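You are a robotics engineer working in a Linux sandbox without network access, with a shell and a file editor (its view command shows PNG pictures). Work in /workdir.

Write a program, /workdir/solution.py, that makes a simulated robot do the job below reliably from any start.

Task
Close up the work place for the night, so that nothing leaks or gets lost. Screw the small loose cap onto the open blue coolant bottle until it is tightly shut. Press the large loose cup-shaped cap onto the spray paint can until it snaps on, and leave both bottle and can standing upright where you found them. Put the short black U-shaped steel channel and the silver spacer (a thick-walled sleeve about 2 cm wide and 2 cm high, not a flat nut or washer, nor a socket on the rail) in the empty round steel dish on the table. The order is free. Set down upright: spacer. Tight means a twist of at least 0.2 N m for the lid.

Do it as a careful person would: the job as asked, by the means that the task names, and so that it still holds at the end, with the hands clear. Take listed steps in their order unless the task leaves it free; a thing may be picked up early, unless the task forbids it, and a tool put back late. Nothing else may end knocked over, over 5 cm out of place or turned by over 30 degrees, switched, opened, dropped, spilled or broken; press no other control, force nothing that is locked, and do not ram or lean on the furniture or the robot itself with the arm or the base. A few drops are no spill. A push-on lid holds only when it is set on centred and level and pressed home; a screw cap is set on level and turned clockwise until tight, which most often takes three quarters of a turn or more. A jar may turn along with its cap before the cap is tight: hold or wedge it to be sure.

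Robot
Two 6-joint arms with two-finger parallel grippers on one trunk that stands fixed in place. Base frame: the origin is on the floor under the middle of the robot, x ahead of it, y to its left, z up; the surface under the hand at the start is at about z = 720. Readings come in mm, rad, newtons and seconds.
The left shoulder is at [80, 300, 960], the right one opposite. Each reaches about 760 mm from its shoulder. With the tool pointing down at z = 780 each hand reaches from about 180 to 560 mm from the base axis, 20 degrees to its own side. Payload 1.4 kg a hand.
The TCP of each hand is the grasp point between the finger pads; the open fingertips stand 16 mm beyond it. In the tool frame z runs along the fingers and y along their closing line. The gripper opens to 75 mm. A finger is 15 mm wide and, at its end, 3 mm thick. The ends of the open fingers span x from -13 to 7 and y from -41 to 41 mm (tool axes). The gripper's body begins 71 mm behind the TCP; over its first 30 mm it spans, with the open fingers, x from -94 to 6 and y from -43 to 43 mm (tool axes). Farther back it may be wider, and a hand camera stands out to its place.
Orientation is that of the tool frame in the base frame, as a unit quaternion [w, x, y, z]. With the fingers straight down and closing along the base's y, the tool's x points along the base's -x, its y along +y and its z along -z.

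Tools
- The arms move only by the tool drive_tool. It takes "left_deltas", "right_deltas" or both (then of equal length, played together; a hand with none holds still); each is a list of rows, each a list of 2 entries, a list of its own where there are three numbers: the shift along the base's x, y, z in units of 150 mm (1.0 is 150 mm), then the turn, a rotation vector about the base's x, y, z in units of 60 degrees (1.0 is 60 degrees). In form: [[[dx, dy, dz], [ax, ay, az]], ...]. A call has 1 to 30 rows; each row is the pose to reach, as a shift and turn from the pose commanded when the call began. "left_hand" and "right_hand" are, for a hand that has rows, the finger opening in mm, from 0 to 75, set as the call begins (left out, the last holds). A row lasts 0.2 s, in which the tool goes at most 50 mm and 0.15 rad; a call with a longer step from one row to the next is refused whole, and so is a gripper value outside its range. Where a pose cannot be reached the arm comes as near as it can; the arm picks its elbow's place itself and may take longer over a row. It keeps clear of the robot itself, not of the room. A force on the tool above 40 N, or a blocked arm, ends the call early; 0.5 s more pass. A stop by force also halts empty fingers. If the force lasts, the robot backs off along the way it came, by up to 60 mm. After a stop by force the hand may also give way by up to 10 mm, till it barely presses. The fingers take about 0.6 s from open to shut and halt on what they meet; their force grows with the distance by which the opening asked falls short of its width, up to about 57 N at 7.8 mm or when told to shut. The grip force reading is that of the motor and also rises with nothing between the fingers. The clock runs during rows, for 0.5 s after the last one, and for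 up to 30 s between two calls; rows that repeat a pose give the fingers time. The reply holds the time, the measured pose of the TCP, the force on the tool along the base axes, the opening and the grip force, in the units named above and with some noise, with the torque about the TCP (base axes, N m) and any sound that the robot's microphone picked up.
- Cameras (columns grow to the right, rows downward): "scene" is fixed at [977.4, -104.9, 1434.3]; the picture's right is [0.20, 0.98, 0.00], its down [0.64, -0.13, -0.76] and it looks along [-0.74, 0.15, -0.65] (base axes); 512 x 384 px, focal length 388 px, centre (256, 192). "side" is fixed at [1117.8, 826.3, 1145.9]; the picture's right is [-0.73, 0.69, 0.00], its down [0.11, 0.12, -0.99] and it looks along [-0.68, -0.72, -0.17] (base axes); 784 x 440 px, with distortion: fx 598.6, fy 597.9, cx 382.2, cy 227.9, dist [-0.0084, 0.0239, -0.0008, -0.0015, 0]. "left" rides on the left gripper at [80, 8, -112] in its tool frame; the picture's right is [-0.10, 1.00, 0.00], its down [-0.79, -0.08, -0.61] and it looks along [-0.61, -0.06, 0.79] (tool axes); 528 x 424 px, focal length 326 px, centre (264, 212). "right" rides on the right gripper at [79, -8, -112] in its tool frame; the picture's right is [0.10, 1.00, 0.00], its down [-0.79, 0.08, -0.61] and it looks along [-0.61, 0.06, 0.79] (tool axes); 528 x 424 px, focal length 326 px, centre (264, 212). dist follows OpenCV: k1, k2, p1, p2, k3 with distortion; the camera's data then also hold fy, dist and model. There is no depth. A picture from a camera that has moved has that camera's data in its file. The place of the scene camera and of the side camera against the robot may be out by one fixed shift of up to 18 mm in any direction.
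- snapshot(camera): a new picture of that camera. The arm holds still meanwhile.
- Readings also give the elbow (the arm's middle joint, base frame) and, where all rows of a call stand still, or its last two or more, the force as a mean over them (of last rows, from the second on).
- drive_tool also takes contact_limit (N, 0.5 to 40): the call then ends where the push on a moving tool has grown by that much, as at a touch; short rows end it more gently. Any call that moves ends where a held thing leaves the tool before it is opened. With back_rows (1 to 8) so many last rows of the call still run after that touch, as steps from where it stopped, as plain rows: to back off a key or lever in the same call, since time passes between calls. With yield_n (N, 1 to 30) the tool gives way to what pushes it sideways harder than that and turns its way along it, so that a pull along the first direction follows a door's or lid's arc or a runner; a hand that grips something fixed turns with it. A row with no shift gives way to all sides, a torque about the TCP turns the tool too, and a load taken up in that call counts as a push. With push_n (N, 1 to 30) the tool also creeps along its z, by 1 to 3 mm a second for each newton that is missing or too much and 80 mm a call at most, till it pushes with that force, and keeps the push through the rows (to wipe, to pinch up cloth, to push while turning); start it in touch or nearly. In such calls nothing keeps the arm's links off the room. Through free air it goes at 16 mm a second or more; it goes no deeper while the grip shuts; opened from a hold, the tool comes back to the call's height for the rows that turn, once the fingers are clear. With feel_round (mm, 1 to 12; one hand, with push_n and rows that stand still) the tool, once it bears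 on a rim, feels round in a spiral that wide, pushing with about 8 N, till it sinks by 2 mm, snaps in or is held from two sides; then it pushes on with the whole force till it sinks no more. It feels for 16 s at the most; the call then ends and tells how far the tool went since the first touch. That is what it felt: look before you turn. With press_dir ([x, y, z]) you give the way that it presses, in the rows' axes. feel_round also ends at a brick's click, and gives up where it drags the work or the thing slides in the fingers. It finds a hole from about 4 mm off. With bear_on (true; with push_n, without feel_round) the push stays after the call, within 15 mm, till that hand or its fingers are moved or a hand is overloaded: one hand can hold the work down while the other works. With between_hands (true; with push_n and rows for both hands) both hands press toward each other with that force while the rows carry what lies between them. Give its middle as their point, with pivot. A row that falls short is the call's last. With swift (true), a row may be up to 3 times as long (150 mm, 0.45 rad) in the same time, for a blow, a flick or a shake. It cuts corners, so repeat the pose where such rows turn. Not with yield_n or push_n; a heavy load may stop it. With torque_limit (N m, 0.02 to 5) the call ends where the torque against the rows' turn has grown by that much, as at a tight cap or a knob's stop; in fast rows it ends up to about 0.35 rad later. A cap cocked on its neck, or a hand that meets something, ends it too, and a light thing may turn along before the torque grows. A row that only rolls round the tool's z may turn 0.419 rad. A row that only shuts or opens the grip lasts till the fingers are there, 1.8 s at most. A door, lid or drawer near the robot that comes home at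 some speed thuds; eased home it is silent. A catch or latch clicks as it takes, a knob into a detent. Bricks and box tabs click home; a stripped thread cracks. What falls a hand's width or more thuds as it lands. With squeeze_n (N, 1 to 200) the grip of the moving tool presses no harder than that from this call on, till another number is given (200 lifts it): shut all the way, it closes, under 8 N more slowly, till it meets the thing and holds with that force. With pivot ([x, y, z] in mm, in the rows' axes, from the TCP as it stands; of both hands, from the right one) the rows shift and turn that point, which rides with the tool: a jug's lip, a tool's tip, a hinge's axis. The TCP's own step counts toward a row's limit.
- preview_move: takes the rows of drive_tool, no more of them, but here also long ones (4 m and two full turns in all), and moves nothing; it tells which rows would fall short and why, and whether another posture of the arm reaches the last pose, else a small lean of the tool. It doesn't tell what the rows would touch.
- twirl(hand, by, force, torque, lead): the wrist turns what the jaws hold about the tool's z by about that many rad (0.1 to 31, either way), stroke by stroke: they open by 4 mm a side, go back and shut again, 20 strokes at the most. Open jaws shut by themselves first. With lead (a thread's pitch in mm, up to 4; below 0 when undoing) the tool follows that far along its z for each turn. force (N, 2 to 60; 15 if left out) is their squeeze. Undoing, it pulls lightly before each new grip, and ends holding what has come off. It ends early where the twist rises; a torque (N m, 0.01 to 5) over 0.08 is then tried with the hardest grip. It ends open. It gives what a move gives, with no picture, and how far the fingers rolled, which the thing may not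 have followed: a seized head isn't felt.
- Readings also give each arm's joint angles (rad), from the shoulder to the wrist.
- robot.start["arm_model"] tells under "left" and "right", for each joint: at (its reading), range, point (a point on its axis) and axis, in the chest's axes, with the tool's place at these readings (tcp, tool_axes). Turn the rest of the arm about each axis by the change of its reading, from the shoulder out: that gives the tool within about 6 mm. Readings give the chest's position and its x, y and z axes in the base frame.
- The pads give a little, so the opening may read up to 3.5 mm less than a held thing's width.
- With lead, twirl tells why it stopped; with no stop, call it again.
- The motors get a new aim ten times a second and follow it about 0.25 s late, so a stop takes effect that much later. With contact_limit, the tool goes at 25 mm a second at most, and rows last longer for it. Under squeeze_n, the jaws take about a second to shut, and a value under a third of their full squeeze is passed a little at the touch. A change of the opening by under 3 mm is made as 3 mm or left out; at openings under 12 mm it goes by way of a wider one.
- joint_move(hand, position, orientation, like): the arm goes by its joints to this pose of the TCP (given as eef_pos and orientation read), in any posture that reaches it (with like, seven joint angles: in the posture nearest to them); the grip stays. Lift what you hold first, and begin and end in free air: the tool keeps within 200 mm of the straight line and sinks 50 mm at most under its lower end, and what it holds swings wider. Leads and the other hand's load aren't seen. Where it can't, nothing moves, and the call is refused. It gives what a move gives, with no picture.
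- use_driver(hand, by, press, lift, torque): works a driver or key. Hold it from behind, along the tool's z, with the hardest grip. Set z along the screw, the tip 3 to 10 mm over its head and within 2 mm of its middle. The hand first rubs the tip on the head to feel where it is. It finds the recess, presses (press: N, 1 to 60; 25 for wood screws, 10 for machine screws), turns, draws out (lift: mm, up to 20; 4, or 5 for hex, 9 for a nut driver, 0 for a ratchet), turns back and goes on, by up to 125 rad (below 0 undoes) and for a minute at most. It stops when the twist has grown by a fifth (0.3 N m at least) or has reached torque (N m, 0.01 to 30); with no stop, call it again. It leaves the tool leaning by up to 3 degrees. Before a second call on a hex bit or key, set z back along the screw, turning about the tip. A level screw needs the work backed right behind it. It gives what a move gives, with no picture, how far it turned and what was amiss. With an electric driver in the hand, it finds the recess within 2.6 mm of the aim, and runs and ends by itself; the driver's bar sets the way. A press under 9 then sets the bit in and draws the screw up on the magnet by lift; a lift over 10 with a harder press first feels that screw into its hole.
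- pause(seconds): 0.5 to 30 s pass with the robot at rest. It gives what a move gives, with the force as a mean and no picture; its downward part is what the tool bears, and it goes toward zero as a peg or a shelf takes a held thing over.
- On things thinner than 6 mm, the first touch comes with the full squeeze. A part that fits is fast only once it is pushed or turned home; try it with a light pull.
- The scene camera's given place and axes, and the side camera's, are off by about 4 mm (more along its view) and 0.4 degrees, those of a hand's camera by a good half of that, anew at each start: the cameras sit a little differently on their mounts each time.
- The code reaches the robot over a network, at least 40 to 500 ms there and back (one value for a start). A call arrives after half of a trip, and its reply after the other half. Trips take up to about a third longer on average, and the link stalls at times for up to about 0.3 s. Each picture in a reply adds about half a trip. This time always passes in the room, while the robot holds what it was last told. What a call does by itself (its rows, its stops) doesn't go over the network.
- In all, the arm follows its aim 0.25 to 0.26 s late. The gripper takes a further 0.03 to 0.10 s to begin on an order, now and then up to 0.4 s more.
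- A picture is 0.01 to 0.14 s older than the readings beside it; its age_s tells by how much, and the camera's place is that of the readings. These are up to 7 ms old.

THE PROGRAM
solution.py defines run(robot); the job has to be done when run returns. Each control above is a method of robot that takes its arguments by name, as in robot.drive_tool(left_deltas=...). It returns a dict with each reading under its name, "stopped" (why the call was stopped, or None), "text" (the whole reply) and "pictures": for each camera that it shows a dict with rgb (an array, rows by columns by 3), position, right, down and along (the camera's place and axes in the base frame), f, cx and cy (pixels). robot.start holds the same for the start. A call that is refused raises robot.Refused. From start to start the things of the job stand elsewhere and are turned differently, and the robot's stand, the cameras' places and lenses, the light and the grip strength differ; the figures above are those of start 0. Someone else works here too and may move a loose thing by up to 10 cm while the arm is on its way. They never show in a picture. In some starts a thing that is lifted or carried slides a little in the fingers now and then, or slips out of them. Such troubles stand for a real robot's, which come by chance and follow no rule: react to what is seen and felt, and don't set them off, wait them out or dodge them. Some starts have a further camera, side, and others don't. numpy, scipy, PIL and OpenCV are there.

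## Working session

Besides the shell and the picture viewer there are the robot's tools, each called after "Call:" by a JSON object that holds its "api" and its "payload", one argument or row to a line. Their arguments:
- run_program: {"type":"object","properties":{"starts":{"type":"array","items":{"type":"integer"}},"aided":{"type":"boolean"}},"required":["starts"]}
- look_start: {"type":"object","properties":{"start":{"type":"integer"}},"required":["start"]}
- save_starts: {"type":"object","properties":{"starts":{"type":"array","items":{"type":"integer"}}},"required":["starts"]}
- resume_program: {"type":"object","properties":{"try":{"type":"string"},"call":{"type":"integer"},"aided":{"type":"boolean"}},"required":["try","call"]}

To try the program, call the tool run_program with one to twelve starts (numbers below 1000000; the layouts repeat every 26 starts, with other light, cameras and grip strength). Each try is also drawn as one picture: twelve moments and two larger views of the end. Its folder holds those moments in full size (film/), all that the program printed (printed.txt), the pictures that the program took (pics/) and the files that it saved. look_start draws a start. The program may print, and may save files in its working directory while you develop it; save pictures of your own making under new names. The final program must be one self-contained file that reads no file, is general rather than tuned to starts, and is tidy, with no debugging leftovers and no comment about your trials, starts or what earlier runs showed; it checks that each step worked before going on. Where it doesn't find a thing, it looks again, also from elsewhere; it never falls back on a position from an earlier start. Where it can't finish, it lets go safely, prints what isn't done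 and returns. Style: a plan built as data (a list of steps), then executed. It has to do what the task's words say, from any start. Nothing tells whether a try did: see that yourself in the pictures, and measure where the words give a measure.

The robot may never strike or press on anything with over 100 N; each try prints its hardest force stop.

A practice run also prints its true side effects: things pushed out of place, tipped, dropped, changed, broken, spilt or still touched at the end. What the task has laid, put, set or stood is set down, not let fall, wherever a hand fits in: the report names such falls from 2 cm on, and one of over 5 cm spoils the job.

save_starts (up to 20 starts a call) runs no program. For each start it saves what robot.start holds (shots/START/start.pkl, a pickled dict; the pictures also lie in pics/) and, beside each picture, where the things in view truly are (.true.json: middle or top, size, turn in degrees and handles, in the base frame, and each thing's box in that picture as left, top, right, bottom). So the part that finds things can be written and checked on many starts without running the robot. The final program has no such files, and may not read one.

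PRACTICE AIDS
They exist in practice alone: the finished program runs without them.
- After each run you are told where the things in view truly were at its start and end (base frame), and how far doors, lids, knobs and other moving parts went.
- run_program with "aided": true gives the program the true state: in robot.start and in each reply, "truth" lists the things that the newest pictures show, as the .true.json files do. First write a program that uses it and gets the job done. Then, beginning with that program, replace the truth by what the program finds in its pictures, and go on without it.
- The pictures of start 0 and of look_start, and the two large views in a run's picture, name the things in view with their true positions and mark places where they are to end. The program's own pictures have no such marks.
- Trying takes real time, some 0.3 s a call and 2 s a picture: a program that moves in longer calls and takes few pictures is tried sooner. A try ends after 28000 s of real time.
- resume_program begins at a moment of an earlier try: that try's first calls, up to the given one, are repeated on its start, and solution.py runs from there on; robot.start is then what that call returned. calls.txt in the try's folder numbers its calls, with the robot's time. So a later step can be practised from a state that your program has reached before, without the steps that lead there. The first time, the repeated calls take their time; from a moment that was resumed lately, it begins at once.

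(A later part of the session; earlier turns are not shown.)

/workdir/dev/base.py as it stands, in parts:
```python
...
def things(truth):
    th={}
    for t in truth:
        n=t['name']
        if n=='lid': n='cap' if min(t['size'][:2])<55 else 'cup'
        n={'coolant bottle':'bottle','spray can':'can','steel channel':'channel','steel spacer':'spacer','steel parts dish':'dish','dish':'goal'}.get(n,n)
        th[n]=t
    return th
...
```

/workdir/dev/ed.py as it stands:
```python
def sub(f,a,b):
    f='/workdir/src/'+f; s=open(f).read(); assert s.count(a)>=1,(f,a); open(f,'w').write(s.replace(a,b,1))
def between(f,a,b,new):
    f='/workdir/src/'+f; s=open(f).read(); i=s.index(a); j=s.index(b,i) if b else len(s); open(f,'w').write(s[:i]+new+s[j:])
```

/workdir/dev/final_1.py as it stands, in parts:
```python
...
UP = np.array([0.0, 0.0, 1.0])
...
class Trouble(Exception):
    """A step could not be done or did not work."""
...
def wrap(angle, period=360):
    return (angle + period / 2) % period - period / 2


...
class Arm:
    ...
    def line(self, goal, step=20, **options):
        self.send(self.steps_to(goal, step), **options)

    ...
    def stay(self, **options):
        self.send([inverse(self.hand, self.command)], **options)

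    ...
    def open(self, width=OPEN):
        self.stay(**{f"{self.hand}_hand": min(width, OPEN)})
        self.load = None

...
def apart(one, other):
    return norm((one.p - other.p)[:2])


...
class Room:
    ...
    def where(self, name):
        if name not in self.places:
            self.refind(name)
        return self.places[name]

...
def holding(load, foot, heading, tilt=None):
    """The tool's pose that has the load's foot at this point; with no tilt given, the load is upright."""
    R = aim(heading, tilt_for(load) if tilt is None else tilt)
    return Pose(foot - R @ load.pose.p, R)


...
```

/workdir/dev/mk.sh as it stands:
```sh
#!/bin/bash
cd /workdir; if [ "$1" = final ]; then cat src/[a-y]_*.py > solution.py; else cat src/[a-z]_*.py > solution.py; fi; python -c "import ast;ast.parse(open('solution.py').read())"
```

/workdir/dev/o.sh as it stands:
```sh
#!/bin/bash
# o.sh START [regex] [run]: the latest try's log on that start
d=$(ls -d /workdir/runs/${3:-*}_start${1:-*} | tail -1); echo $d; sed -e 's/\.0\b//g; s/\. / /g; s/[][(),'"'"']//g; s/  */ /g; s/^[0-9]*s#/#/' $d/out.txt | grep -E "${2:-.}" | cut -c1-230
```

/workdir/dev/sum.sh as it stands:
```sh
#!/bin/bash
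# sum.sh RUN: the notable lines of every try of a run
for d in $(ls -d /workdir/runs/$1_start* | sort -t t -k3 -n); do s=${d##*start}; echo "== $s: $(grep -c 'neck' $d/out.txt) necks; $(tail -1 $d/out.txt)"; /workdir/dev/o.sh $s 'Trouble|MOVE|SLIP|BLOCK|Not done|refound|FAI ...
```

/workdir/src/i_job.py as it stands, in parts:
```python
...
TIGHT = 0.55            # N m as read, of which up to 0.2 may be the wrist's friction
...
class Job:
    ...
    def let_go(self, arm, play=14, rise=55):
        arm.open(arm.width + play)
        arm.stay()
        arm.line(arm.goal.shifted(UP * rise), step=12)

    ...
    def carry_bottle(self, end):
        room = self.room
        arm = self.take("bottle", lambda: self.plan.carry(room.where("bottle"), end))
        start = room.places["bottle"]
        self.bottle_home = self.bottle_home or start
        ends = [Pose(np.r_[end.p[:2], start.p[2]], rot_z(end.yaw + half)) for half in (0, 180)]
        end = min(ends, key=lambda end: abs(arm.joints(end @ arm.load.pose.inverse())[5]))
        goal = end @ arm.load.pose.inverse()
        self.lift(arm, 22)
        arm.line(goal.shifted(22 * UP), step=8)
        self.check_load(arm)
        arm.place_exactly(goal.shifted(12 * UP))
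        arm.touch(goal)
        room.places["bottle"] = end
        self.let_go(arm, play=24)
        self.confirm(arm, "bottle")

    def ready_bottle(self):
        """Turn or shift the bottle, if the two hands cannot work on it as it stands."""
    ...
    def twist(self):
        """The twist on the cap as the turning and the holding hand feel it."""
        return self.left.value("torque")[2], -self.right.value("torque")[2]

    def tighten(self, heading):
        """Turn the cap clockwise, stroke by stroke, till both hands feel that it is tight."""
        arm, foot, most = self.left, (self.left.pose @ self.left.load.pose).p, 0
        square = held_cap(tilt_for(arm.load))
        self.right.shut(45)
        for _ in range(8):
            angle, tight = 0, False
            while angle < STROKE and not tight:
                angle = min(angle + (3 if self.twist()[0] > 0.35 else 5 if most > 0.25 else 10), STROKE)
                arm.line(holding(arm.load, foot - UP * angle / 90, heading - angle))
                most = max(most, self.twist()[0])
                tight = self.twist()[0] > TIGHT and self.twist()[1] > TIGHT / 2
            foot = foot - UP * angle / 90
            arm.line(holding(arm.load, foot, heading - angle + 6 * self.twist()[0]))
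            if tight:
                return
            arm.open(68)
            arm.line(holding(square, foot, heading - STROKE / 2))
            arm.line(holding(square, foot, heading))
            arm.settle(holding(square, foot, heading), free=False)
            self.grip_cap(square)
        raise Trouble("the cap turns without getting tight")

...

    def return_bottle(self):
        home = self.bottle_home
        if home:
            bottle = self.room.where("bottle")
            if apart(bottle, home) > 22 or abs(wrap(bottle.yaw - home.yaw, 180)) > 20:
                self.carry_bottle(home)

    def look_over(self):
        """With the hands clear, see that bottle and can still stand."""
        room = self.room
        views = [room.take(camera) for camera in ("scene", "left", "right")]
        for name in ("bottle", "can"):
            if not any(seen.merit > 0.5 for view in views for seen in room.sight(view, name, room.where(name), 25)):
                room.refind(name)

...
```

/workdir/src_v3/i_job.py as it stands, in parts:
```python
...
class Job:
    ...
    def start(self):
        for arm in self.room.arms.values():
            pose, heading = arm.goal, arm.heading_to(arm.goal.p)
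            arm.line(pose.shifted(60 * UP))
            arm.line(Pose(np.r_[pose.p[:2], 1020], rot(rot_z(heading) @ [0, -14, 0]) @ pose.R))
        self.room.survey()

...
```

View /workdir/runs/038_start112/film.png

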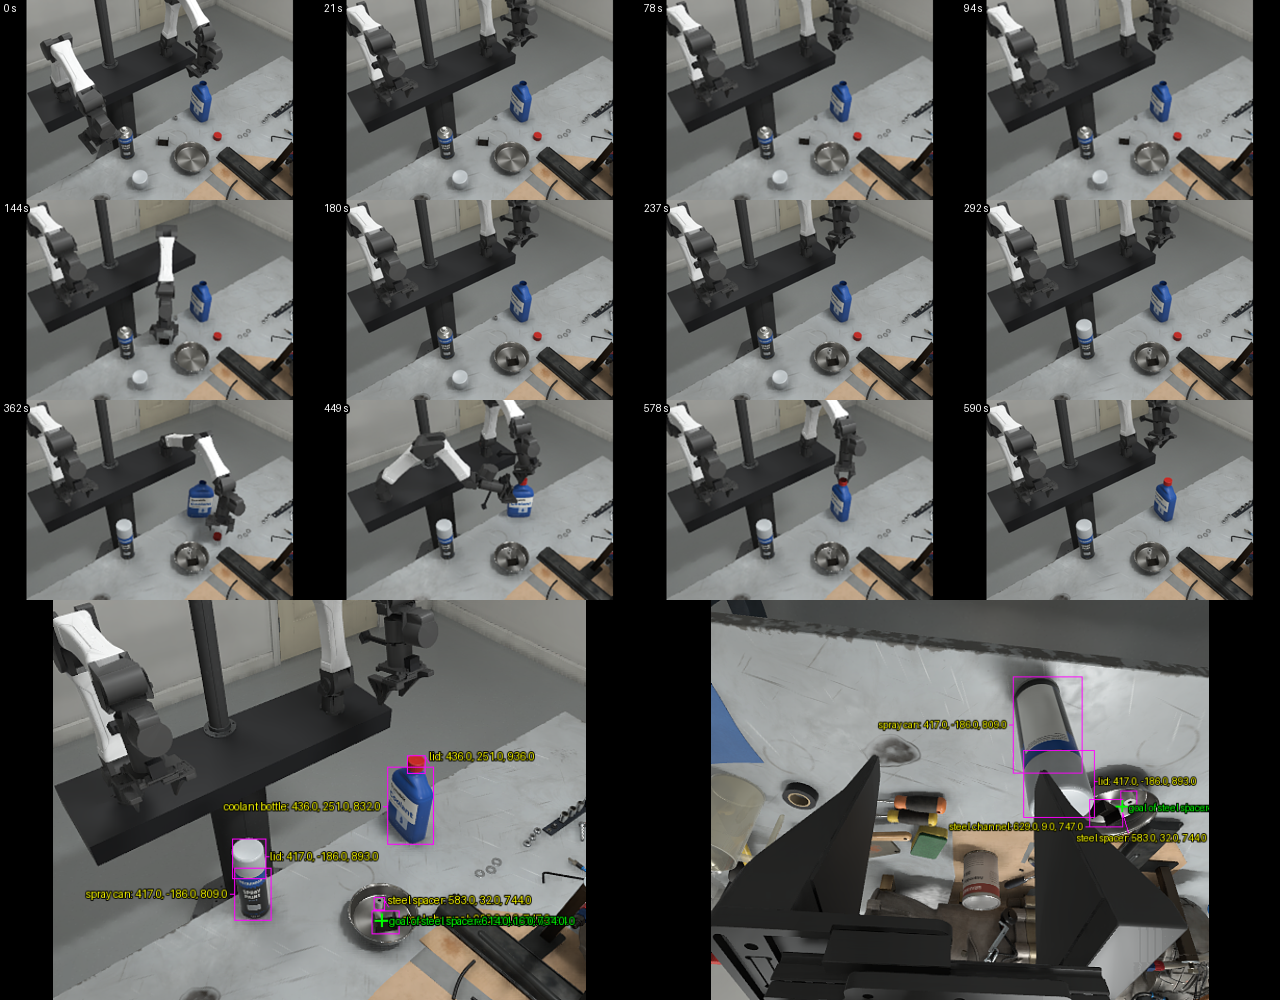

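```bash
cd /workdir; ls runs/038_start112/pics | grep png | tr '\n' ' ' | tail -c 700; echo; sed -n '250,286p' runs/038_start112/calls.txt | tr '\n' ';'
```

```text
ng 019_right.png 020_scene.png 021_scene.png 026_left.png 028_left.png 041_scene.png 043_left.png 046_left.png 048_left.png 051_right.png 053_right.png 056_right.png 057_scene.png 062_left.png 066_left.png 072_left.png 076_left.png 079_left.png 086_left.png 092_scene.png 096_left.png 100_left.png 106_left.png 108_left.png 112_left.png 119_left.png 124_scene.png 127_right.png 129_right.png 136_right.png 140_right.png 157_scene.png 161_left.png 164_left.png 180_left.png 185_left.png 188_left.png 193_left.png 196_left.png 202_right.png 209_left.png 217_left.png 293_left.png 295_scene.png 298_left.png 300_left.png 315_left.png 317_scene.png 318_scene.png 319_left.png 320_right.png 321_scene.png 
250 526.3 s drive_tool;251 527.1 s drive_tool;252 528.9 s drive_tool;253 529.9 s drive_tool;254 530.7 s drive_tool;255 532.9 s drive_tool;256 539.0 s drive_tool;257 541.6 s drive_tool;258 543.0 s drive_tool;259 543.1 s snapshot;260 545.5 s drive_tool;261 545.6 s snapshot;262 546.9 s drive_tool;263 549.5 s drive_tool;264 549.6 s snapshot;265 554.2 s drive_tool;266 554.3 s snapshot;267 558.7 s drive_tool;268 560.7 s drive_tool;269 561.5 s drive_tool;270 562.6 s drive_tool;271 566.1 s drive_tool;272 569.9 s drive_tool;273 573.5 s drive_tool;274 577.5 s drive_tool;275 581.3 s drive_tool;276 582.3 s drive_tool;277 583.1 s drive_tool;278 584.7 s drive_tool;279 586.1 s drive_tool;280 586.2 s snapshot;281 589.2 s drive_tool;282 589.3 s snapshot;283 589.6 s snapshot;284 589.8 s snapshot;285 589.9 s snapshot;286 590.2 s snapshot;
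```

```bash
cd /workdir; python - <<'EOF'
import cv2,numpy as np
d='runs/038_start112/pics/'
sc=[]
for n in ('021_scene','157_scene','295_scene','317_scene'):
    im=cv2.imread(d+n+'.png'); c=cv2.resize(im[130:260,300:430],None,fx=2,fy=2,interpolation=cv2.INTER_CUBIC); cv2.putText(c,n,(3,15),0,.5,(0,255,255),1); sc.append(c)
hs=[]
for n in ('293_left','298_left','300_left','315_left'):
    im=cv2.imread(d+n+'.png'); c=cv2.resize(im,(260,209),interpolation=cv2.INTER_AREA); cv2.putText(c,n,(3,15),0,.5,(0,255,255),1); hs.append(c)
cv2.imwrite('v/a.png',np.vstack([np.hstack(sc),np.hstack(hs)]))
EOF
dev/mk.sh
```

```text
(no output)
```

View /workdir/v/a.png

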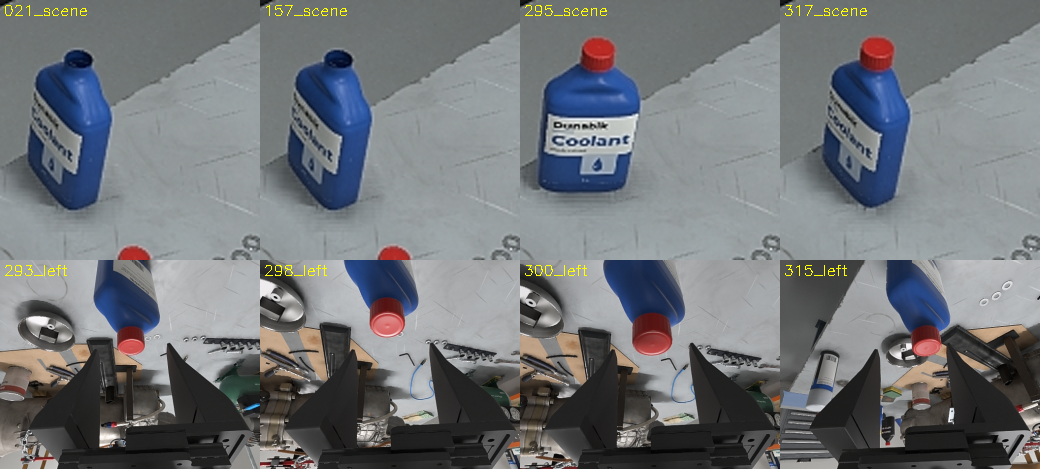

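Call:
{"api": "run_program", "payload": {
  "starts": [112],
  "aided": true
}}

```text
start 112: the program ran to its end; ended at 741 s after 352 calls; force stops 0; side effects: none; picture: runs/039_start112/film.png
truly, at the start (base frame, mm): coolant bottle middle [427.0, 231.0, 831.0], turned -11.0 degrees; spray can middle [416.0, -186.0, 809.0], turned 58.0 degrees; steel channel middle [463.0, -22.0, 733.0], turned 49.0 degrees; dish top [614.0, 16.0, 734.0], turned -166.0 degrees; steel spacer middle [382.0, 116.0, 730.0], turned -17.0 degrees; lid middle [570.0, -220.0, 746.0], turned -90.0 degrees; cross screwdriver middle [665.0, -400.0, 735.0], turned -86.0 degrees; lid middle [590.0, 200.0, 731.0], turned -90.0 degrees; flat screwdriver middle [715.0, -420.0, 735.0], turned -83.0 degrees; washer middle [650.0, 290.0, 721.0], turned -90.0 degrees; washer middle [650.0, 350.0, 721.0], turned -90.0 degrees; washer middle [658.0, 320.0, 721.0], turned -90.0 degrees; steel parts dish middle [614.0, 16.0, 741.0], turned -166.0 degrees; nut middle [657.0, 454.0, 724.0], turned -40.0 degrees; nut middle [651.0, 482.0, 724.0], turned -65.0 degrees; insulating tape middle [675.0, -585.0, 729.0], turned -90.0 degrees
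truly, at the end (base frame, mm): coolant bottle middle [428.0, 232.0, 831.0], turned -11.0 degrees; spray can middle [417.0, -185.0, 809.0], turned 59.0 degrees; steel channel middle [630.0, 9.0, 747.0], turned 62.0 degrees; dish top [614.0, 16.0, 734.0], turned -166.0 degrees; steel spacer middle [581.0, -3.0, 744.0], turned -142.0 degrees; lid middle [428.0, 232.0, 935.0], turned 14.0 degrees; lid middle [417.0, -185.0, 893.0], turned -107.0 degrees
truly, parts that move: pliers handle turns from 0 (shut) to 28 (open) degrees: 0 at the start, 0 to 0 on the way, 0 at the end
```

```bash
cd /workdir; dev/sum.sh 039 14; tail -n 14 runs/039_start112/out.txt | cut -c1-200; for r in 033 034 036 037; do grep -l MOVE runs/${r}_*/out.txt; done | while read f; do echo "$f: $(grep -E 'touch' $f | tail -1 | cut -c1-80)"; done
```

```text
== 112: 3 necks; 740s#352 end; cpu 137
Trouble in trying to put the channel in the dish: stopped in row 4 left hand: the held thing left the tool; the commanded pose is now the measured one.
#32 SLIP channel at 457.5 -16.9 753.4 T457 -17 720 y47 t0 48 34 26
#51 refound channel 457 -19.5 720 48 0 T457 -17 720 y47 t0
Trouble in trying to stand the spacer in the dish: stopped in row 7 left hand: the held thing left the tool; the commanded pose is now the measured one.
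#95 SLIP spacer at 431.4 92 774.5 T396 74 720 y-25 t90 20 19 20
#114 refound spacer 393.2 72.8 720 154 1 T396 74 720 y-25 t90
#196 spot 422.9 233.6 720 -124 MOVE
600s#260 seated 20 T[422 233 927] y-10 t0 T[423 233 720] y54 t0
677s#315 tight 8 9 12 10 7 10 14 9 12 -2 -5 -9 9 10 10 8 5 11 11 8 6 2 -6 -9 7 8 12 11 13 10 18 32 33 43 -2 -7 -10 38 42 57 6 T[424 232 924] y79 t1 T[425 231 720] y54 t1
677s#315 release T[424 232 924] y79 t1
680s#318 let go capT[423 233 924] y80 t1
694s#325   [68] look l bottle  [423.2 231.3 721.1] y58 q0.85 s0.81 T[424 231 720] y54 t0
701s#330   [70] look l bottle  [424.8 231.7 720.2] y58 q0.85 s0.70 T[424 231 720] y54 t0
705s#332   [71] look l bottle  [423.  231.7 722.7] y57 q0.87 s0.75 T[424 231 720] y54 t0
710s#333 at bottle left h23 t20 l0 o68 [0.3 0.2 0.5] T[424 231 720] y54 t0
732s#341   touch 1.3 T[426 232 720] y-11 t1
732s#341 release T[426 232 720] y-11 t1
735s#344 let go bottleT[428 232 720] y-11 t0
737s#346   [72] look l bottle  [423.3 236.2 722.6] y169 q0.74 s0.83 T[428 232 720] y-11 t0
All is done.
740s#352 end; cpu 137
runs/033_start10/out.txt: 541s#245   touch -0.0 T[475 355 720] y-104 t1
runs/033_start12/out.txt: 1525s#654   touch -0.4 T[477 304 720] y97 t0
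runs/033_start13/out.txt: 537s#270   touch -0.2 T[456 275 720] y110 t1
runs/033_start6/out.txt: 535s#243   touch -0.4 T[487 102 720] y117 t0
runs/033_start9/out.txt: 509s#240   touch 0.2 T[426 256 720] y-180 t0
runs/034_start12/out.txt: 578s#277   touch -0.4 T[476 306 721] y97 t0
runs/034_start18/out.txt: 503s#241   touch -0.4 T[460 277 720] y-81 t1
runs/034_start20/out.txt: 610s#264   touch -0.8 T[438 142 720] y-99 t0
runs/034_start21/out.txt: 769s#335   touch -0.3 T[486 273 720] y102 t1
runs/034_start23/out.txt: 571s#257   touch 0.5 T[407 243 721] y-178 t1
runs/034_start24/out.txt: 650s#294   touch -0.6 T[478 292 720] y108 t0
runs/036_start59/out.txt: 618s#289   touch 0.6 T[446 155 720] y-51 t1
runs/036_start60/out.txt: 619s#261   touch 1.8 T[428 232 720] y-12 t1
runs/036_start64/out.txt: 523s#248   touch -0.1 T[477 304 720] y99 t1
runs/037_start85/out.txt: 595s#251   touch 0.8 T[446 155 721] y-47 t0
runs/037_start90/out.txt: 582s#268   touch -0.3 T[475 306 720] y100 t1
```

```bash
cd /workdir; cat > solution.py <<'EOF'
import sys
sys.path.insert(0,'/workdir/dev')
from base import things
def run(robot):
    s=robot.start
    print({k:s[k] for k in ('time','left_eef_pos','left_width','left_wrist_force') if k in s})
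    t=things(robot.snapshot(camera='scene')['truth'])
    for n in ('bottle','cap'): print(n,{k:t[n][k] for k in ('centre','foot_top_z','tilt','yaw')})
EOF
```

```text
(no output)
```

Call:
{"api": "resume_program", "payload": {
  "try": "038_start112",
  "call": 271,
  "aided": true
}}

```text
start 112: the program ran to its end; ended at 566 s after 1 calls; force stops 0; side effects: motor oil/cap is still touched; picture: runs/040_start112/film.png
truly, at the start (base frame, mm): coolant bottle middle [427.0, 231.0, 831.0], turned -11.0 degrees; spray can middle [416.0, -186.0, 809.0], turned 58.0 degrees; steel channel middle [463.0, -22.0, 733.0], turned 49.0 degrees; dish top [614.0, 16.0, 734.0], turned -166.0 degrees; steel spacer middle [382.0, 116.0, 730.0], turned -17.0 degrees; lid middle [570.0, -220.0, 746.0], turned -90.0 degrees; cross screwdriver middle [665.0, -400.0, 735.0], turned -86.0 degrees; lid middle [590.0, 200.0, 731.0], turned -90.0 degrees; flat screwdriver middle [715.0, -420.0, 735.0], turned -83.0 degrees; washer middle [650.0, 290.0, 721.0], turned -90.0 degrees; washer middle [650.0, 350.0, 721.0], turned -90.0 degrees; washer middle [658.0, 320.0, 721.0], turned -90.0 degrees; steel parts dish middle [614.0, 16.0, 741.0], turned -166.0 degrees; nut middle [657.0, 454.0, 724.0], turned -40.0 degrees; nut middle [651.0, 482.0, 724.0], turned -65.0 degrees; insulating tape middle [675.0, -585.0, 729.0], turned -90.0 degrees
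truly, at the end (base frame, mm): coolant bottle middle [422.0, 234.0, 851.0], turned -13.0 degrees; spray can middle [417.0, -186.0, 809.0], turned 59.0 degrees; steel channel middle [629.0, 9.0, 747.0], turned 62.0 degrees; dish top [614.0, 16.0, 734.0], turned -166.0 degrees; steel spacer middle [583.0, 32.0, 744.0], turned -18.0 degrees; lid middle [421.0, 234.0, 955.0], turned 8.0 degrees; lid middle [417.0, -186.0, 893.0], turned -111.0 degrees; washer middle [650.0, 290.0, 721.0], turned -90.0 degrees; washer middle [658.0, 320.0, 721.0], turned -90.0 degrees; washer middle [650.0, 350.0, 721.0], turned -90.0 degrees; steel parts dish middle [614.0, 16.0, 741.0], turned -166.0 degrees; nut middle [657.0, 454.0, 724.0], turned -40.0 degrees; nut middle [651.0, 482.0, 724.0], turned -65.0 degrees; nut middle [645.0, 510.0, 724.0], turned -90.0 degrees
{'time': 566.1, 'left_eef_pos': [415.5, 237.8, 961.3], 'left_width': 38.4, 'left_wrist_force': [-7.5, -0.6, -4.5]}
bottle {'centre': [421.0, 234.0, 851.0], 'foot_top_z': [739.0, 963.0], 'tilt': 0, 'yaw': -13.0}
cap {'centre': [421.0, 234.0, 955.0], 'foot_top_z': [944.0, 966.0], 'tilt': 0, 'yaw': 8.0}
```

Call:
{"api": "resume_program", "payload": {
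  "try": "038_start112",
  "call": 275,
  "aided": true
}}

```text
start 112: the program ran to its end; ended at 581 s after 1 calls; force stops 0; side effects: motor oil/cap is still touched; picture: runs/041_start112/film.png
truly, at the start (base frame, mm): coolant bottle middle [427.0, 231.0, 831.0], turned -11.0 degrees; spray can middle [416.0, -186.0, 809.0], turned 58.0 degrees; steel channel middle [463.0, -22.0, 733.0], turned 49.0 degrees; dish top [614.0, 16.0, 734.0], turned -166.0 degrees; steel spacer middle [382.0, 116.0, 730.0], turned -17.0 degrees; lid middle [570.0, -220.0, 746.0], turned -90.0 degrees; cross screwdriver middle [665.0, -400.0, 735.0], turned -86.0 degrees; lid middle [590.0, 200.0, 731.0], turned -90.0 degrees; flat screwdriver middle [715.0, -420.0, 735.0], turned -83.0 degrees; washer middle [650.0, 290.0, 721.0], turned -90.0 degrees; washer middle [650.0, 350.0, 721.0], turned -90.0 degrees; washer middle [658.0, 320.0, 721.0], turned -90.0 degrees; steel parts dish middle [614.0, 16.0, 741.0], turned -166.0 degrees; nut middle [657.0, 454.0, 724.0], turned -40.0 degrees; nut middle [651.0, 482.0, 724.0], turned -65.0 degrees; insulating tape middle [675.0, -585.0, 729.0], turned -90.0 degrees
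truly, at the end (base frame, mm): coolant bottle middle [424.0, 235.0, 832.0], turned -13.0 degrees; spray can middle [417.0, -186.0, 809.0], turned 59.0 degrees; steel channel middle [629.0, 9.0, 747.0], turned 62.0 degrees; dish top [614.0, 16.0, 734.0], turned -166.0 degrees; steel spacer middle [583.0, 32.0, 744.0], turned -18.0 degrees; lid middle [423.0, 235.0, 936.0], turned 8.0 degrees; lid middle [417.0, -186.0, 893.0], turned -111.0 degrees; washer middle [650.0, 290.0, 721.0], turned -90.0 degrees; washer middle [658.0, 320.0, 721.0], turned -90.0 degrees; washer middle [650.0, 350.0, 721.0], turned -90.0 degrees; steel parts dish middle [614.0, 16.0, 741.0], turned -166.0 degrees; nut middle [657.0, 454.0, 724.0], turned -40.0 degrees; nut middle [651.0, 482.0, 724.0], turned -65.0 degrees; nut middle [645.0, 510.0, 724.0], turned -90.0 degrees
{'time': 581.3, 'left_eef_pos': [417.9, 238.4, 943.0], 'left_width': 38.4, 'left_wrist_force': [-1.4, -0.1, -1.7]}
bottle {'centre': [424.0, 235.0, 832.0], 'foot_top_z': [720.0, 944.0], 'tilt': 1, 'yaw': -13.0}
cap {'centre': [423.0, 235.0, 936.0], 'foot_top_z': [925.0, 947.0], 'tilt': 1, 'yaw': 8.0}
```

```bash
cd /workdir; cp dev/final_1.py solution.py; for d in $(ls -dt runs/* | head -2); do echo $d; cat $d/printed.txt; done
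```

```text
runs/041_start112
{'time': 581.3, 'left_eef_pos': [417.9, 238.4, 943.0], 'left_width': 38.4, 'left_wrist_force': [-1.4, -0.1, -1.7]}
bottle {'centre': [424.0, 235.0, 832.0], 'foot_top_z': [720.0, 944.0], 'tilt': 1, 'yaw': -13.0}
cap {'centre': [423.0, 235.0, 936.0], 'foot_top_z': [925.0, 947.0], 'tilt': 1, 'yaw': 8.0}
runs/040_start112
{'time': 566.1, 'left_eef_pos': [415.5, 237.8, 961.3], 'left_width': 38.4, 'left_wrist_force': [-7.5, -0.6, -4.5]}
bottle {'centre': [421.0, 234.0, 851.0], 'foot_top_z': [739.0, 963.0], 'tilt': 0, 'yaw': -13.0}
cap {'centre': [421.0, 234.0, 955.0], 'foot_top_z': [944.0, 966.0], 'tilt': 0, 'yaw': 8.0}
```

```bash
cd /workdir; cat > solution.py <<'EOF'
import sys
sys.path.insert(0,'/workdir/dev')
from base import things
def run(robot):
    s=robot.start
    print({k:s[k] for k in ('time','left_eef_pos','left_orientation','left_width','left_wrist_force') if k in s})
    for i in range(2):
        t=things(robot.snapshot(camera='left' if i else 'scene')['truth'])
        for n in ('bottle','cap'):
            if n in t: print(n,{k:t[n][k] for k in ('centre','foot_top_z','tilt','yaw')})
EOF
```

```text
(no output)
```

Call:
{"api": "resume_program", "payload": {
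  "try": "038_start112",
  "call": 277,
  "aided": true
}}

```text
start 112: the program ran to its end; ended at 583 s after 2 calls; force stops 0; side effects: motor oil/cap is still touched; picture: runs/042_start112/film.png
truly, at the start (base frame, mm): coolant bottle middle [427.0, 231.0, 831.0], turned -11.0 degrees; spray can middle [416.0, -186.0, 809.0], turned 58.0 degrees; steel channel middle [463.0, -22.0, 733.0], turned 49.0 degrees; dish top [614.0, 16.0, 734.0], turned -166.0 degrees; steel spacer middle [382.0, 116.0, 730.0], turned -17.0 degrees; lid middle [570.0, -220.0, 746.0], turned -90.0 degrees; cross screwdriver middle [665.0, -400.0, 735.0], turned -86.0 degrees; lid middle [590.0, 200.0, 731.0], turned -90.0 degrees; flat screwdriver middle [715.0, -420.0, 735.0], turned -83.0 degrees; washer middle [650.0, 290.0, 721.0], turned -90.0 degrees; washer middle [650.0, 350.0, 721.0], turned -90.0 degrees; washer middle [658.0, 320.0, 721.0], turned -90.0 degrees; steel parts dish middle [614.0, 16.0, 741.0], turned -166.0 degrees; nut middle [657.0, 454.0, 724.0], turned -40.0 degrees; nut middle [651.0, 482.0, 724.0], turned -65.0 degrees; insulating tape middle [675.0, -585.0, 729.0], turned -90.0 degrees
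truly, at the end (base frame, mm): coolant bottle middle [435.0, 246.0, 832.0], turned -9.0 degrees; spray can middle [417.0, -186.0, 809.0], turned 59.0 degrees; steel channel middle [629.0, 9.0, 747.0], turned 62.0 degrees; dish top [614.0, 16.0, 734.0], turned -166.0 degrees; steel spacer middle [583.0, 32.0, 744.0], turned -18.0 degrees; lid middle [433.0, 241.0, 936.0], turned 12.0 degrees; lid middle [417.0, -186.0, 893.0], turned -111.0 degrees; washer middle [650.0, 290.0, 721.0], turned -90.0 degrees; washer middle [658.0, 320.0, 721.0], turned -90.0 degrees; washer middle [650.0, 350.0, 721.0], turned -90.0 degrees; steel parts dish middle [614.0, 16.0, 741.0], turned -166.0 degrees; nut middle [657.0, 454.0, 724.0], turned -40.0 degrees; nut middle [651.0, 482.0, 724.0], turned -65.0 degrees; nut middle [645.0, 510.0, 724.0], turned -90.0 degrees
{'time': 583.1, 'left_eef_pos': [417.7, 238.4, 943.0], 'left_orientation': [0.173, 0.336, 0.921, -0.09], 'left_width': 62.3, 'left_wrist_force': [-1.7, 0.0, -1.6]}
bottle {'centre': [435.0, 246.0, 832.0], 'foot_top_z': [719.0, 946.0], 'tilt': 3, 'yaw': -9.0}
cap {'centre': [433.0, 241.0, 936.0], 'foot_top_z': [924.0, 949.0], 'tilt': 3, 'yaw': 12.0}
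bottle {'centre': [435.0, 246.0, 832.0], 'foot_top_z': [719.0, 946.0], 'tilt': 3, 'yaw': -9.0}
cap {'centre': [433.0, 241.0, 936.0], 'foot_top_z': [924.0, 949.0], 'tilt': 3, 'yaw': 12.0}
```

Call:
{"api": "resume_program", "payload": {
  "try": "038_start112",
  "call": 278,
  "aided": true
}}

```text
start 112: the program ran to its end; ended at 585 s after 2 calls; force stops 0; side effects: none; picture: runs/043_start112/film.png
truly, at the start (base frame, mm): coolant bottle middle [427.0, 231.0, 831.0], turned -11.0 degrees; spray can middle [416.0, -186.0, 809.0], turned 58.0 degrees; steel channel middle [463.0, -22.0, 733.0], turned 49.0 degrees; dish top [614.0, 16.0, 734.0], turned -166.0 degrees; steel spacer middle [382.0, 116.0, 730.0], turned -17.0 degrees; lid middle [570.0, -220.0, 746.0], turned -90.0 degrees; cross screwdriver middle [665.0, -400.0, 735.0], turned -86.0 degrees; lid middle [590.0, 200.0, 731.0], turned -90.0 degrees; flat screwdriver middle [715.0, -420.0, 735.0], turned -83.0 degrees; washer middle [650.0, 290.0, 721.0], turned -90.0 degrees; washer middle [650.0, 350.0, 721.0], turned -90.0 degrees; washer middle [658.0, 320.0, 721.0], turned -90.0 degrees; steel parts dish middle [614.0, 16.0, 741.0], turned -166.0 degrees; nut middle [657.0, 454.0, 724.0], turned -40.0 degrees; nut middle [651.0, 482.0, 724.0], turned -65.0 degrees; insulating tape middle [675.0, -585.0, 729.0], turned -90.0 degrees
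truly, at the end (base frame, mm): coolant bottle middle [436.0, 251.0, 832.0], turned -8.0 degrees; spray can middle [417.0, -186.0, 809.0], turned 59.0 degrees; steel channel middle [629.0, 9.0, 747.0], turned 62.0 degrees; dish top [614.0, 16.0, 734.0], turned -166.0 degrees; steel spacer middle [583.0, 32.0, 744.0], turned -18.0 degrees; lid middle [437.0, 252.0, 936.0], turned 12.0 degrees; lid middle [417.0, -186.0, 893.0], turned -111.0 degrees; washer middle [650.0, 290.0, 721.0], turned -90.0 degrees; washer middle [658.0, 320.0, 721.0], turned -90.0 degrees; washer middle [650.0, 350.0, 721.0], turned -90.0 degrees; steel parts dish middle [614.0, 16.0, 741.0], turned -166.0 degrees; nut middle [657.0, 454.0, 724.0], turned -40.0 degrees; nut middle [651.0, 482.0, 724.0], turned -65.0 degrees; nut middle [645.0, 510.0, 724.0], turned -90.0 degrees
{'time': 584.7, 'left_eef_pos': [418.8, 238.1, 996.4], 'left_orientation': [0.173, 0.336, 0.921, -0.09], 'left_width': 62.3, 'left_wrist_force': [-2.2, 0.0, -3.1]}
bottle {'centre': [437.0, 254.0, 832.0], 'foot_top_z': [720.0, 944.0], 'tilt': 2, 'yaw': -8.0}
cap {'centre': [437.0, 257.0, 936.0], 'foot_top_z': [924.0, 948.0], 'tilt': 2, 'yaw': 12.0}
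bottle {'centre': [436.0, 248.0, 832.0], 'foot_top_z': [720.0, 944.0], 'tilt': 1, 'yaw': -8.0}
cap {'centre': [436.0, 246.0, 936.0], 'foot_top_z': [924.0, 948.0], 'tilt': 1, 'yaw': 12.0}
```

```bash
cd /workdir; cp solution.py exp/probe.py; cp dev/final_1.py solution.py; ls runs/042_start112/pics runs/043_start112/pics
```

```text
runs/042_start112/pics:
318_scene.json
318_scene.png
319_left.json
319_left.png

runs/043_start112/pics:
320_scene.json
320_scene.png
321_left.json
321_left.png
```

```bash
cd /workdir; cat > exp/probe2.py <<'EOF'
import sys
sys.path.insert(0,'/workdir/dev')
from base import things
STAGES=STAGES_
def run(robot):
    w=robot.start['left_width']; row=[[[0,0,0],[0,0,0]]]
    def show(tag,r):
        t=things(robot.snapshot(camera='scene')['truth'])
        print(tag,r['time'],r['left_width'],r['left_grasp_force'],r['left_eef_pos'],*[(t[n]['centre'],t[n]['tilt']) for n in ('bottle','cap')])
    for s in STAGES:
        show(s,robot.drive_tool(left_deltas=row,left_hand=w+s))
    show('stay',robot.drive_tool(left_deltas=row*3))
EOF
sed 's/STAGES_/(24,)/' exp/probe2.py > solution.py
```

```text
(no output)
```

Call:
{"api": "resume_program", "payload": {
  "try": "038_start112",
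  "call": 275,
  "aided": true
}}

```text
start 112: the program ran to its end; ended at 584 s after 4 calls; force stops 0; side effects: motor oil/cap is still touched; picture: runs/044_start112/film.png
truly, at the start (base frame, mm): coolant bottle middle [427.0, 231.0, 831.0], turned -11.0 degrees; spray can middle [416.0, -186.0, 809.0], turned 58.0 degrees; steel channel middle [463.0, -22.0, 733.0], turned 49.0 degrees; dish top [614.0, 16.0, 734.0], turned -166.0 degrees; steel spacer middle [382.0, 116.0, 730.0], turned -17.0 degrees; lid middle [570.0, -220.0, 746.0], turned -90.0 degrees; cross screwdriver middle [665.0, -400.0, 735.0], turned -86.0 degrees; lid middle [590.0, 200.0, 731.0], turned -90.0 degrees; flat screwdriver middle [715.0, -420.0, 735.0], turned -83.0 degrees; washer middle [650.0, 290.0, 721.0], turned -90.0 degrees; washer middle [650.0, 350.0, 721.0], turned -90.0 degrees; washer middle [658.0, 320.0, 721.0], turned -90.0 degrees; steel parts dish middle [614.0, 16.0, 741.0], turned -166.0 degrees; nut middle [657.0, 454.0, 724.0], turned -40.0 degrees; nut middle [651.0, 482.0, 724.0], turned -65.0 degrees; insulating tape middle [675.0, -585.0, 729.0], turned -90.0 degrees
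truly, at the end (base frame, mm): coolant bottle middle [435.0, 246.0, 832.0], turned -9.0 degrees; spray can middle [417.0, -186.0, 809.0], turned 59.0 degrees; steel channel middle [629.0, 9.0, 747.0], turned 62.0 degrees; dish top [614.0, 16.0, 734.0], turned -166.0 degrees; steel spacer middle [583.0, 32.0, 744.0], turned -18.0 degrees; lid middle [433.0, 241.0, 936.0], turned 12.0 degrees; lid middle [417.0, -186.0, 893.0], turned -111.0 degrees; washer middle [650.0, 290.0, 721.0], turned -90.0 degrees; washer middle [658.0, 320.0, 721.0], turned -90.0 degrees; washer middle [650.0, 350.0, 721.0], turned -90.0 degrees; steel parts dish middle [614.0, 16.0, 741.0], turned -166.0 degrees; nut middle [657.0, 454.0, 724.0], turned -40.0 degrees; nut middle [651.0, 482.0, 724.0], turned -65.0 degrees; nut middle [645.0, 510.0, 724.0], turned -90.0 degrees
24 582.3 62.3 0.1 [417.7, 238.4, 943.0] ([435.0, 246.0, 832.0], 3) ([433.0, 241.0, 936.0], 3)
stay 583.6 62.3 0.1 [417.7, 238.4, 943.0] ([435.0, 246.0, 832.0], 3) ([433.0, 241.0, 936.0], 3)
```

```bash
cd /workdir; sed 's/STAGES_/(4,8,24)/' exp/probe2.py > solution.py
```

```text
(no output)
```

Call:
{"api": "resume_program", "payload": {
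  "try": "038_start112",
  "call": 275,
  "aided": true
}}

```text
start 112: the program ran to its end; ended at 586 s after 8 calls; force stops 0; side effects: none; picture: runs/045_start112/film.png
truly, at the start (base frame, mm): coolant bottle middle [427.0, 231.0, 831.0], turned -11.0 degrees; spray can middle [416.0, -186.0, 809.0], turned 58.0 degrees; steel channel middle [463.0, -22.0, 733.0], turned 49.0 degrees; dish top [614.0, 16.0, 734.0], turned -166.0 degrees; steel spacer middle [382.0, 116.0, 730.0], turned -17.0 degrees; lid middle [570.0, -220.0, 746.0], turned -90.0 degrees; cross screwdriver middle [665.0, -400.0, 735.0], turned -86.0 degrees; lid middle [590.0, 200.0, 731.0], turned -90.0 degrees; flat screwdriver middle [715.0, -420.0, 735.0], turned -83.0 degrees; washer middle [650.0, 290.0, 721.0], turned -90.0 degrees; washer middle [650.0, 350.0, 721.0], turned -90.0 degrees; washer middle [658.0, 320.0, 721.0], turned -90.0 degrees; steel parts dish middle [614.0, 16.0, 741.0], turned -166.0 degrees; nut middle [657.0, 454.0, 724.0], turned -40.0 degrees; nut middle [651.0, 482.0, 724.0], turned -65.0 degrees; insulating tape middle [675.0, -585.0, 729.0], turned -90.0 degrees
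truly, at the end (base frame, mm): coolant bottle middle [430.0, 242.0, 831.0], turned -10.0 degrees; spray can middle [417.0, -186.0, 809.0], turned 59.0 degrees; steel channel middle [629.0, 9.0, 747.0], turned 62.0 degrees; dish top [614.0, 16.0, 734.0], turned -166.0 degrees; steel spacer middle [583.0, 32.0, 744.0], turned -18.0 degrees; lid middle [430.0, 242.0, 935.0], turned 10.0 degrees; lid middle [417.0, -186.0, 893.0], turned -111.0 degrees; washer middle [650.0, 290.0, 721.0], turned -90.0 degrees; washer middle [658.0, 320.0, 721.0], turned -90.0 degrees; washer middle [650.0, 350.0, 721.0], turned -90.0 degrees; steel parts dish middle [614.0, 16.0, 741.0], turned -166.0 degrees; nut middle [657.0, 454.0, 724.0], turned -40.0 degrees; nut middle [651.0, 482.0, 724.0], turned -65.0 degrees; nut middle [645.0, 510.0, 724.0], turned -90.0 degrees
4 582.3 42.5 0.0 [417.8, 238.4, 943.0] ([428.0, 238.0, 832.0], 2) ([427.0, 233.0, 936.0], 2)
8 583.4 46.5 0.1 [417.8, 238.3, 943.0] ([429.0, 238.0, 832.0], 2) ([428.0, 235.0, 936.0], 2)
24 584.5 62.3 0.1 [418.1, 238.5, 943.3] ([430.0, 242.0, 832.0], 0) ([430.0, 243.0, 936.0], 0)
stay 585.9 62.3 0.1 [418.2, 238.5, 943.4] ([430.0, 242.0, 831.0], 0) ([430.0, 242.0, 935.0], 0)
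```

```bash
cd /workdir; cp dev/final_1.py solution.py
```

```text
(no output)
```

```bash
cd /workdir; python - <<'EOF'
import sys; sys.path.insert(0,'dev')
from ed import *
sub('i_job.py','''        room.places["bottle"] = end
        self.let_go(arm, play=24)
''','''        room.places["bottle"] = end
        arm.open(arm.width + 4)     # the loosened fingers steady the bottle while it comes to rest
        arm.stay()
        self.let_go(arm, play=20)
''')
between('i_job.py','    def return_bottle(self):','    def look_over','''    def bottle_is_away(self):
        bottle = self.room.where("bottle")
        home = self.bottle_home or bottle
        return apart(bottle, home) > 22 or abs(wrap(bottle.yaw - home.yaw, 180)) > 20

    def return_bottle(self):
        if self.bottle_is_away():
            self.carry_bottle(self.bottle_home)
        if self.bottle_is_away():
            raise Trouble("the bottle does not stand where it was found")

''')
sub('i_job.py','''                most = max(most, self.twist()[0])
                tight = self.twist()[0] > TIGHT and self.twist()[1] > TIGHT / 2
            foot = foot - UP * angle / 90
            arm.line(holding(arm.load, foot, heading - angle + 6 * self.twist()[0]))
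            if tight:
                return
''','''                turning, resisting = self.twist()
                most, tight = max(most, turning), turning > TIGHT and resisting > TIGHT / 2
            foot = foot - UP * angle / 90
            arm.line(holding(arm.load, foot, heading - angle + 6 * turning))
            if tight:
                print(f"The cap is tight: the turning hand reads {turning:.2f} N m, the holding hand {resisting:.2f}.")
                return
''')
EOF
dev/mk.sh final; awk 'length>120' solution.py; diff dev/final_1.py solution.py; cp solution.py dev/final_2.py; md5sum solution.py
```

```text
1504c1504,1506
<         self.let_go(arm, play=24)
---
>         arm.open(arm.width + 4)     # the loosened fingers steady the bottle while it comes to rest
>         arm.stay()
>         self.let_go(arm, play=20)
1582,1583c1584,1585
<                 most = max(most, self.twist()[0])
<                 tight = self.twist()[0] > TIGHT and self.twist()[1] > TIGHT / 2
---
>                 turning, resisting = self.twist()
>                 most, tight = max(most, turning), turning > TIGHT and resisting > TIGHT / 2
1585c1587
<             arm.line(holding(arm.load, foot, heading - angle + 6 * self.twist()[0]))
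---
>             arm.line(holding(arm.load, foot, heading - angle + 6 * turning))
1586a1589
>                 print(f"The cap is tight: the turning hand reads {turning:.2f} N m, the holding hand {resisting:.2f}.")
1623a1627,1631
>     def bottle_is_away(self):
>         bottle = self.room.where("bottle")
>         home = self.bottle_home or bottle
>         return apart(bottle, home) > 22 or abs(wrap(bottle.yaw - home.yaw, 180)) > 20
> 
1625,1629c1633,1636
<         home = self.bottle_home
<         if home:
<             bottle = self.room.where("bottle")
<             if apart(bottle, home) > 22 or abs(wrap(bottle.yaw - home.yaw, 180)) > 20:
<                 self.carry_bottle(home)
---
>         if self.bottle_is_away():
>             self.carry_bottle(self.bottle_home)
>         if self.bottle_is_away():
>             raise Trouble("the bottle does not stand where it was found")
2bfaa98922b37eedcb13794096342eee  solution.py
```

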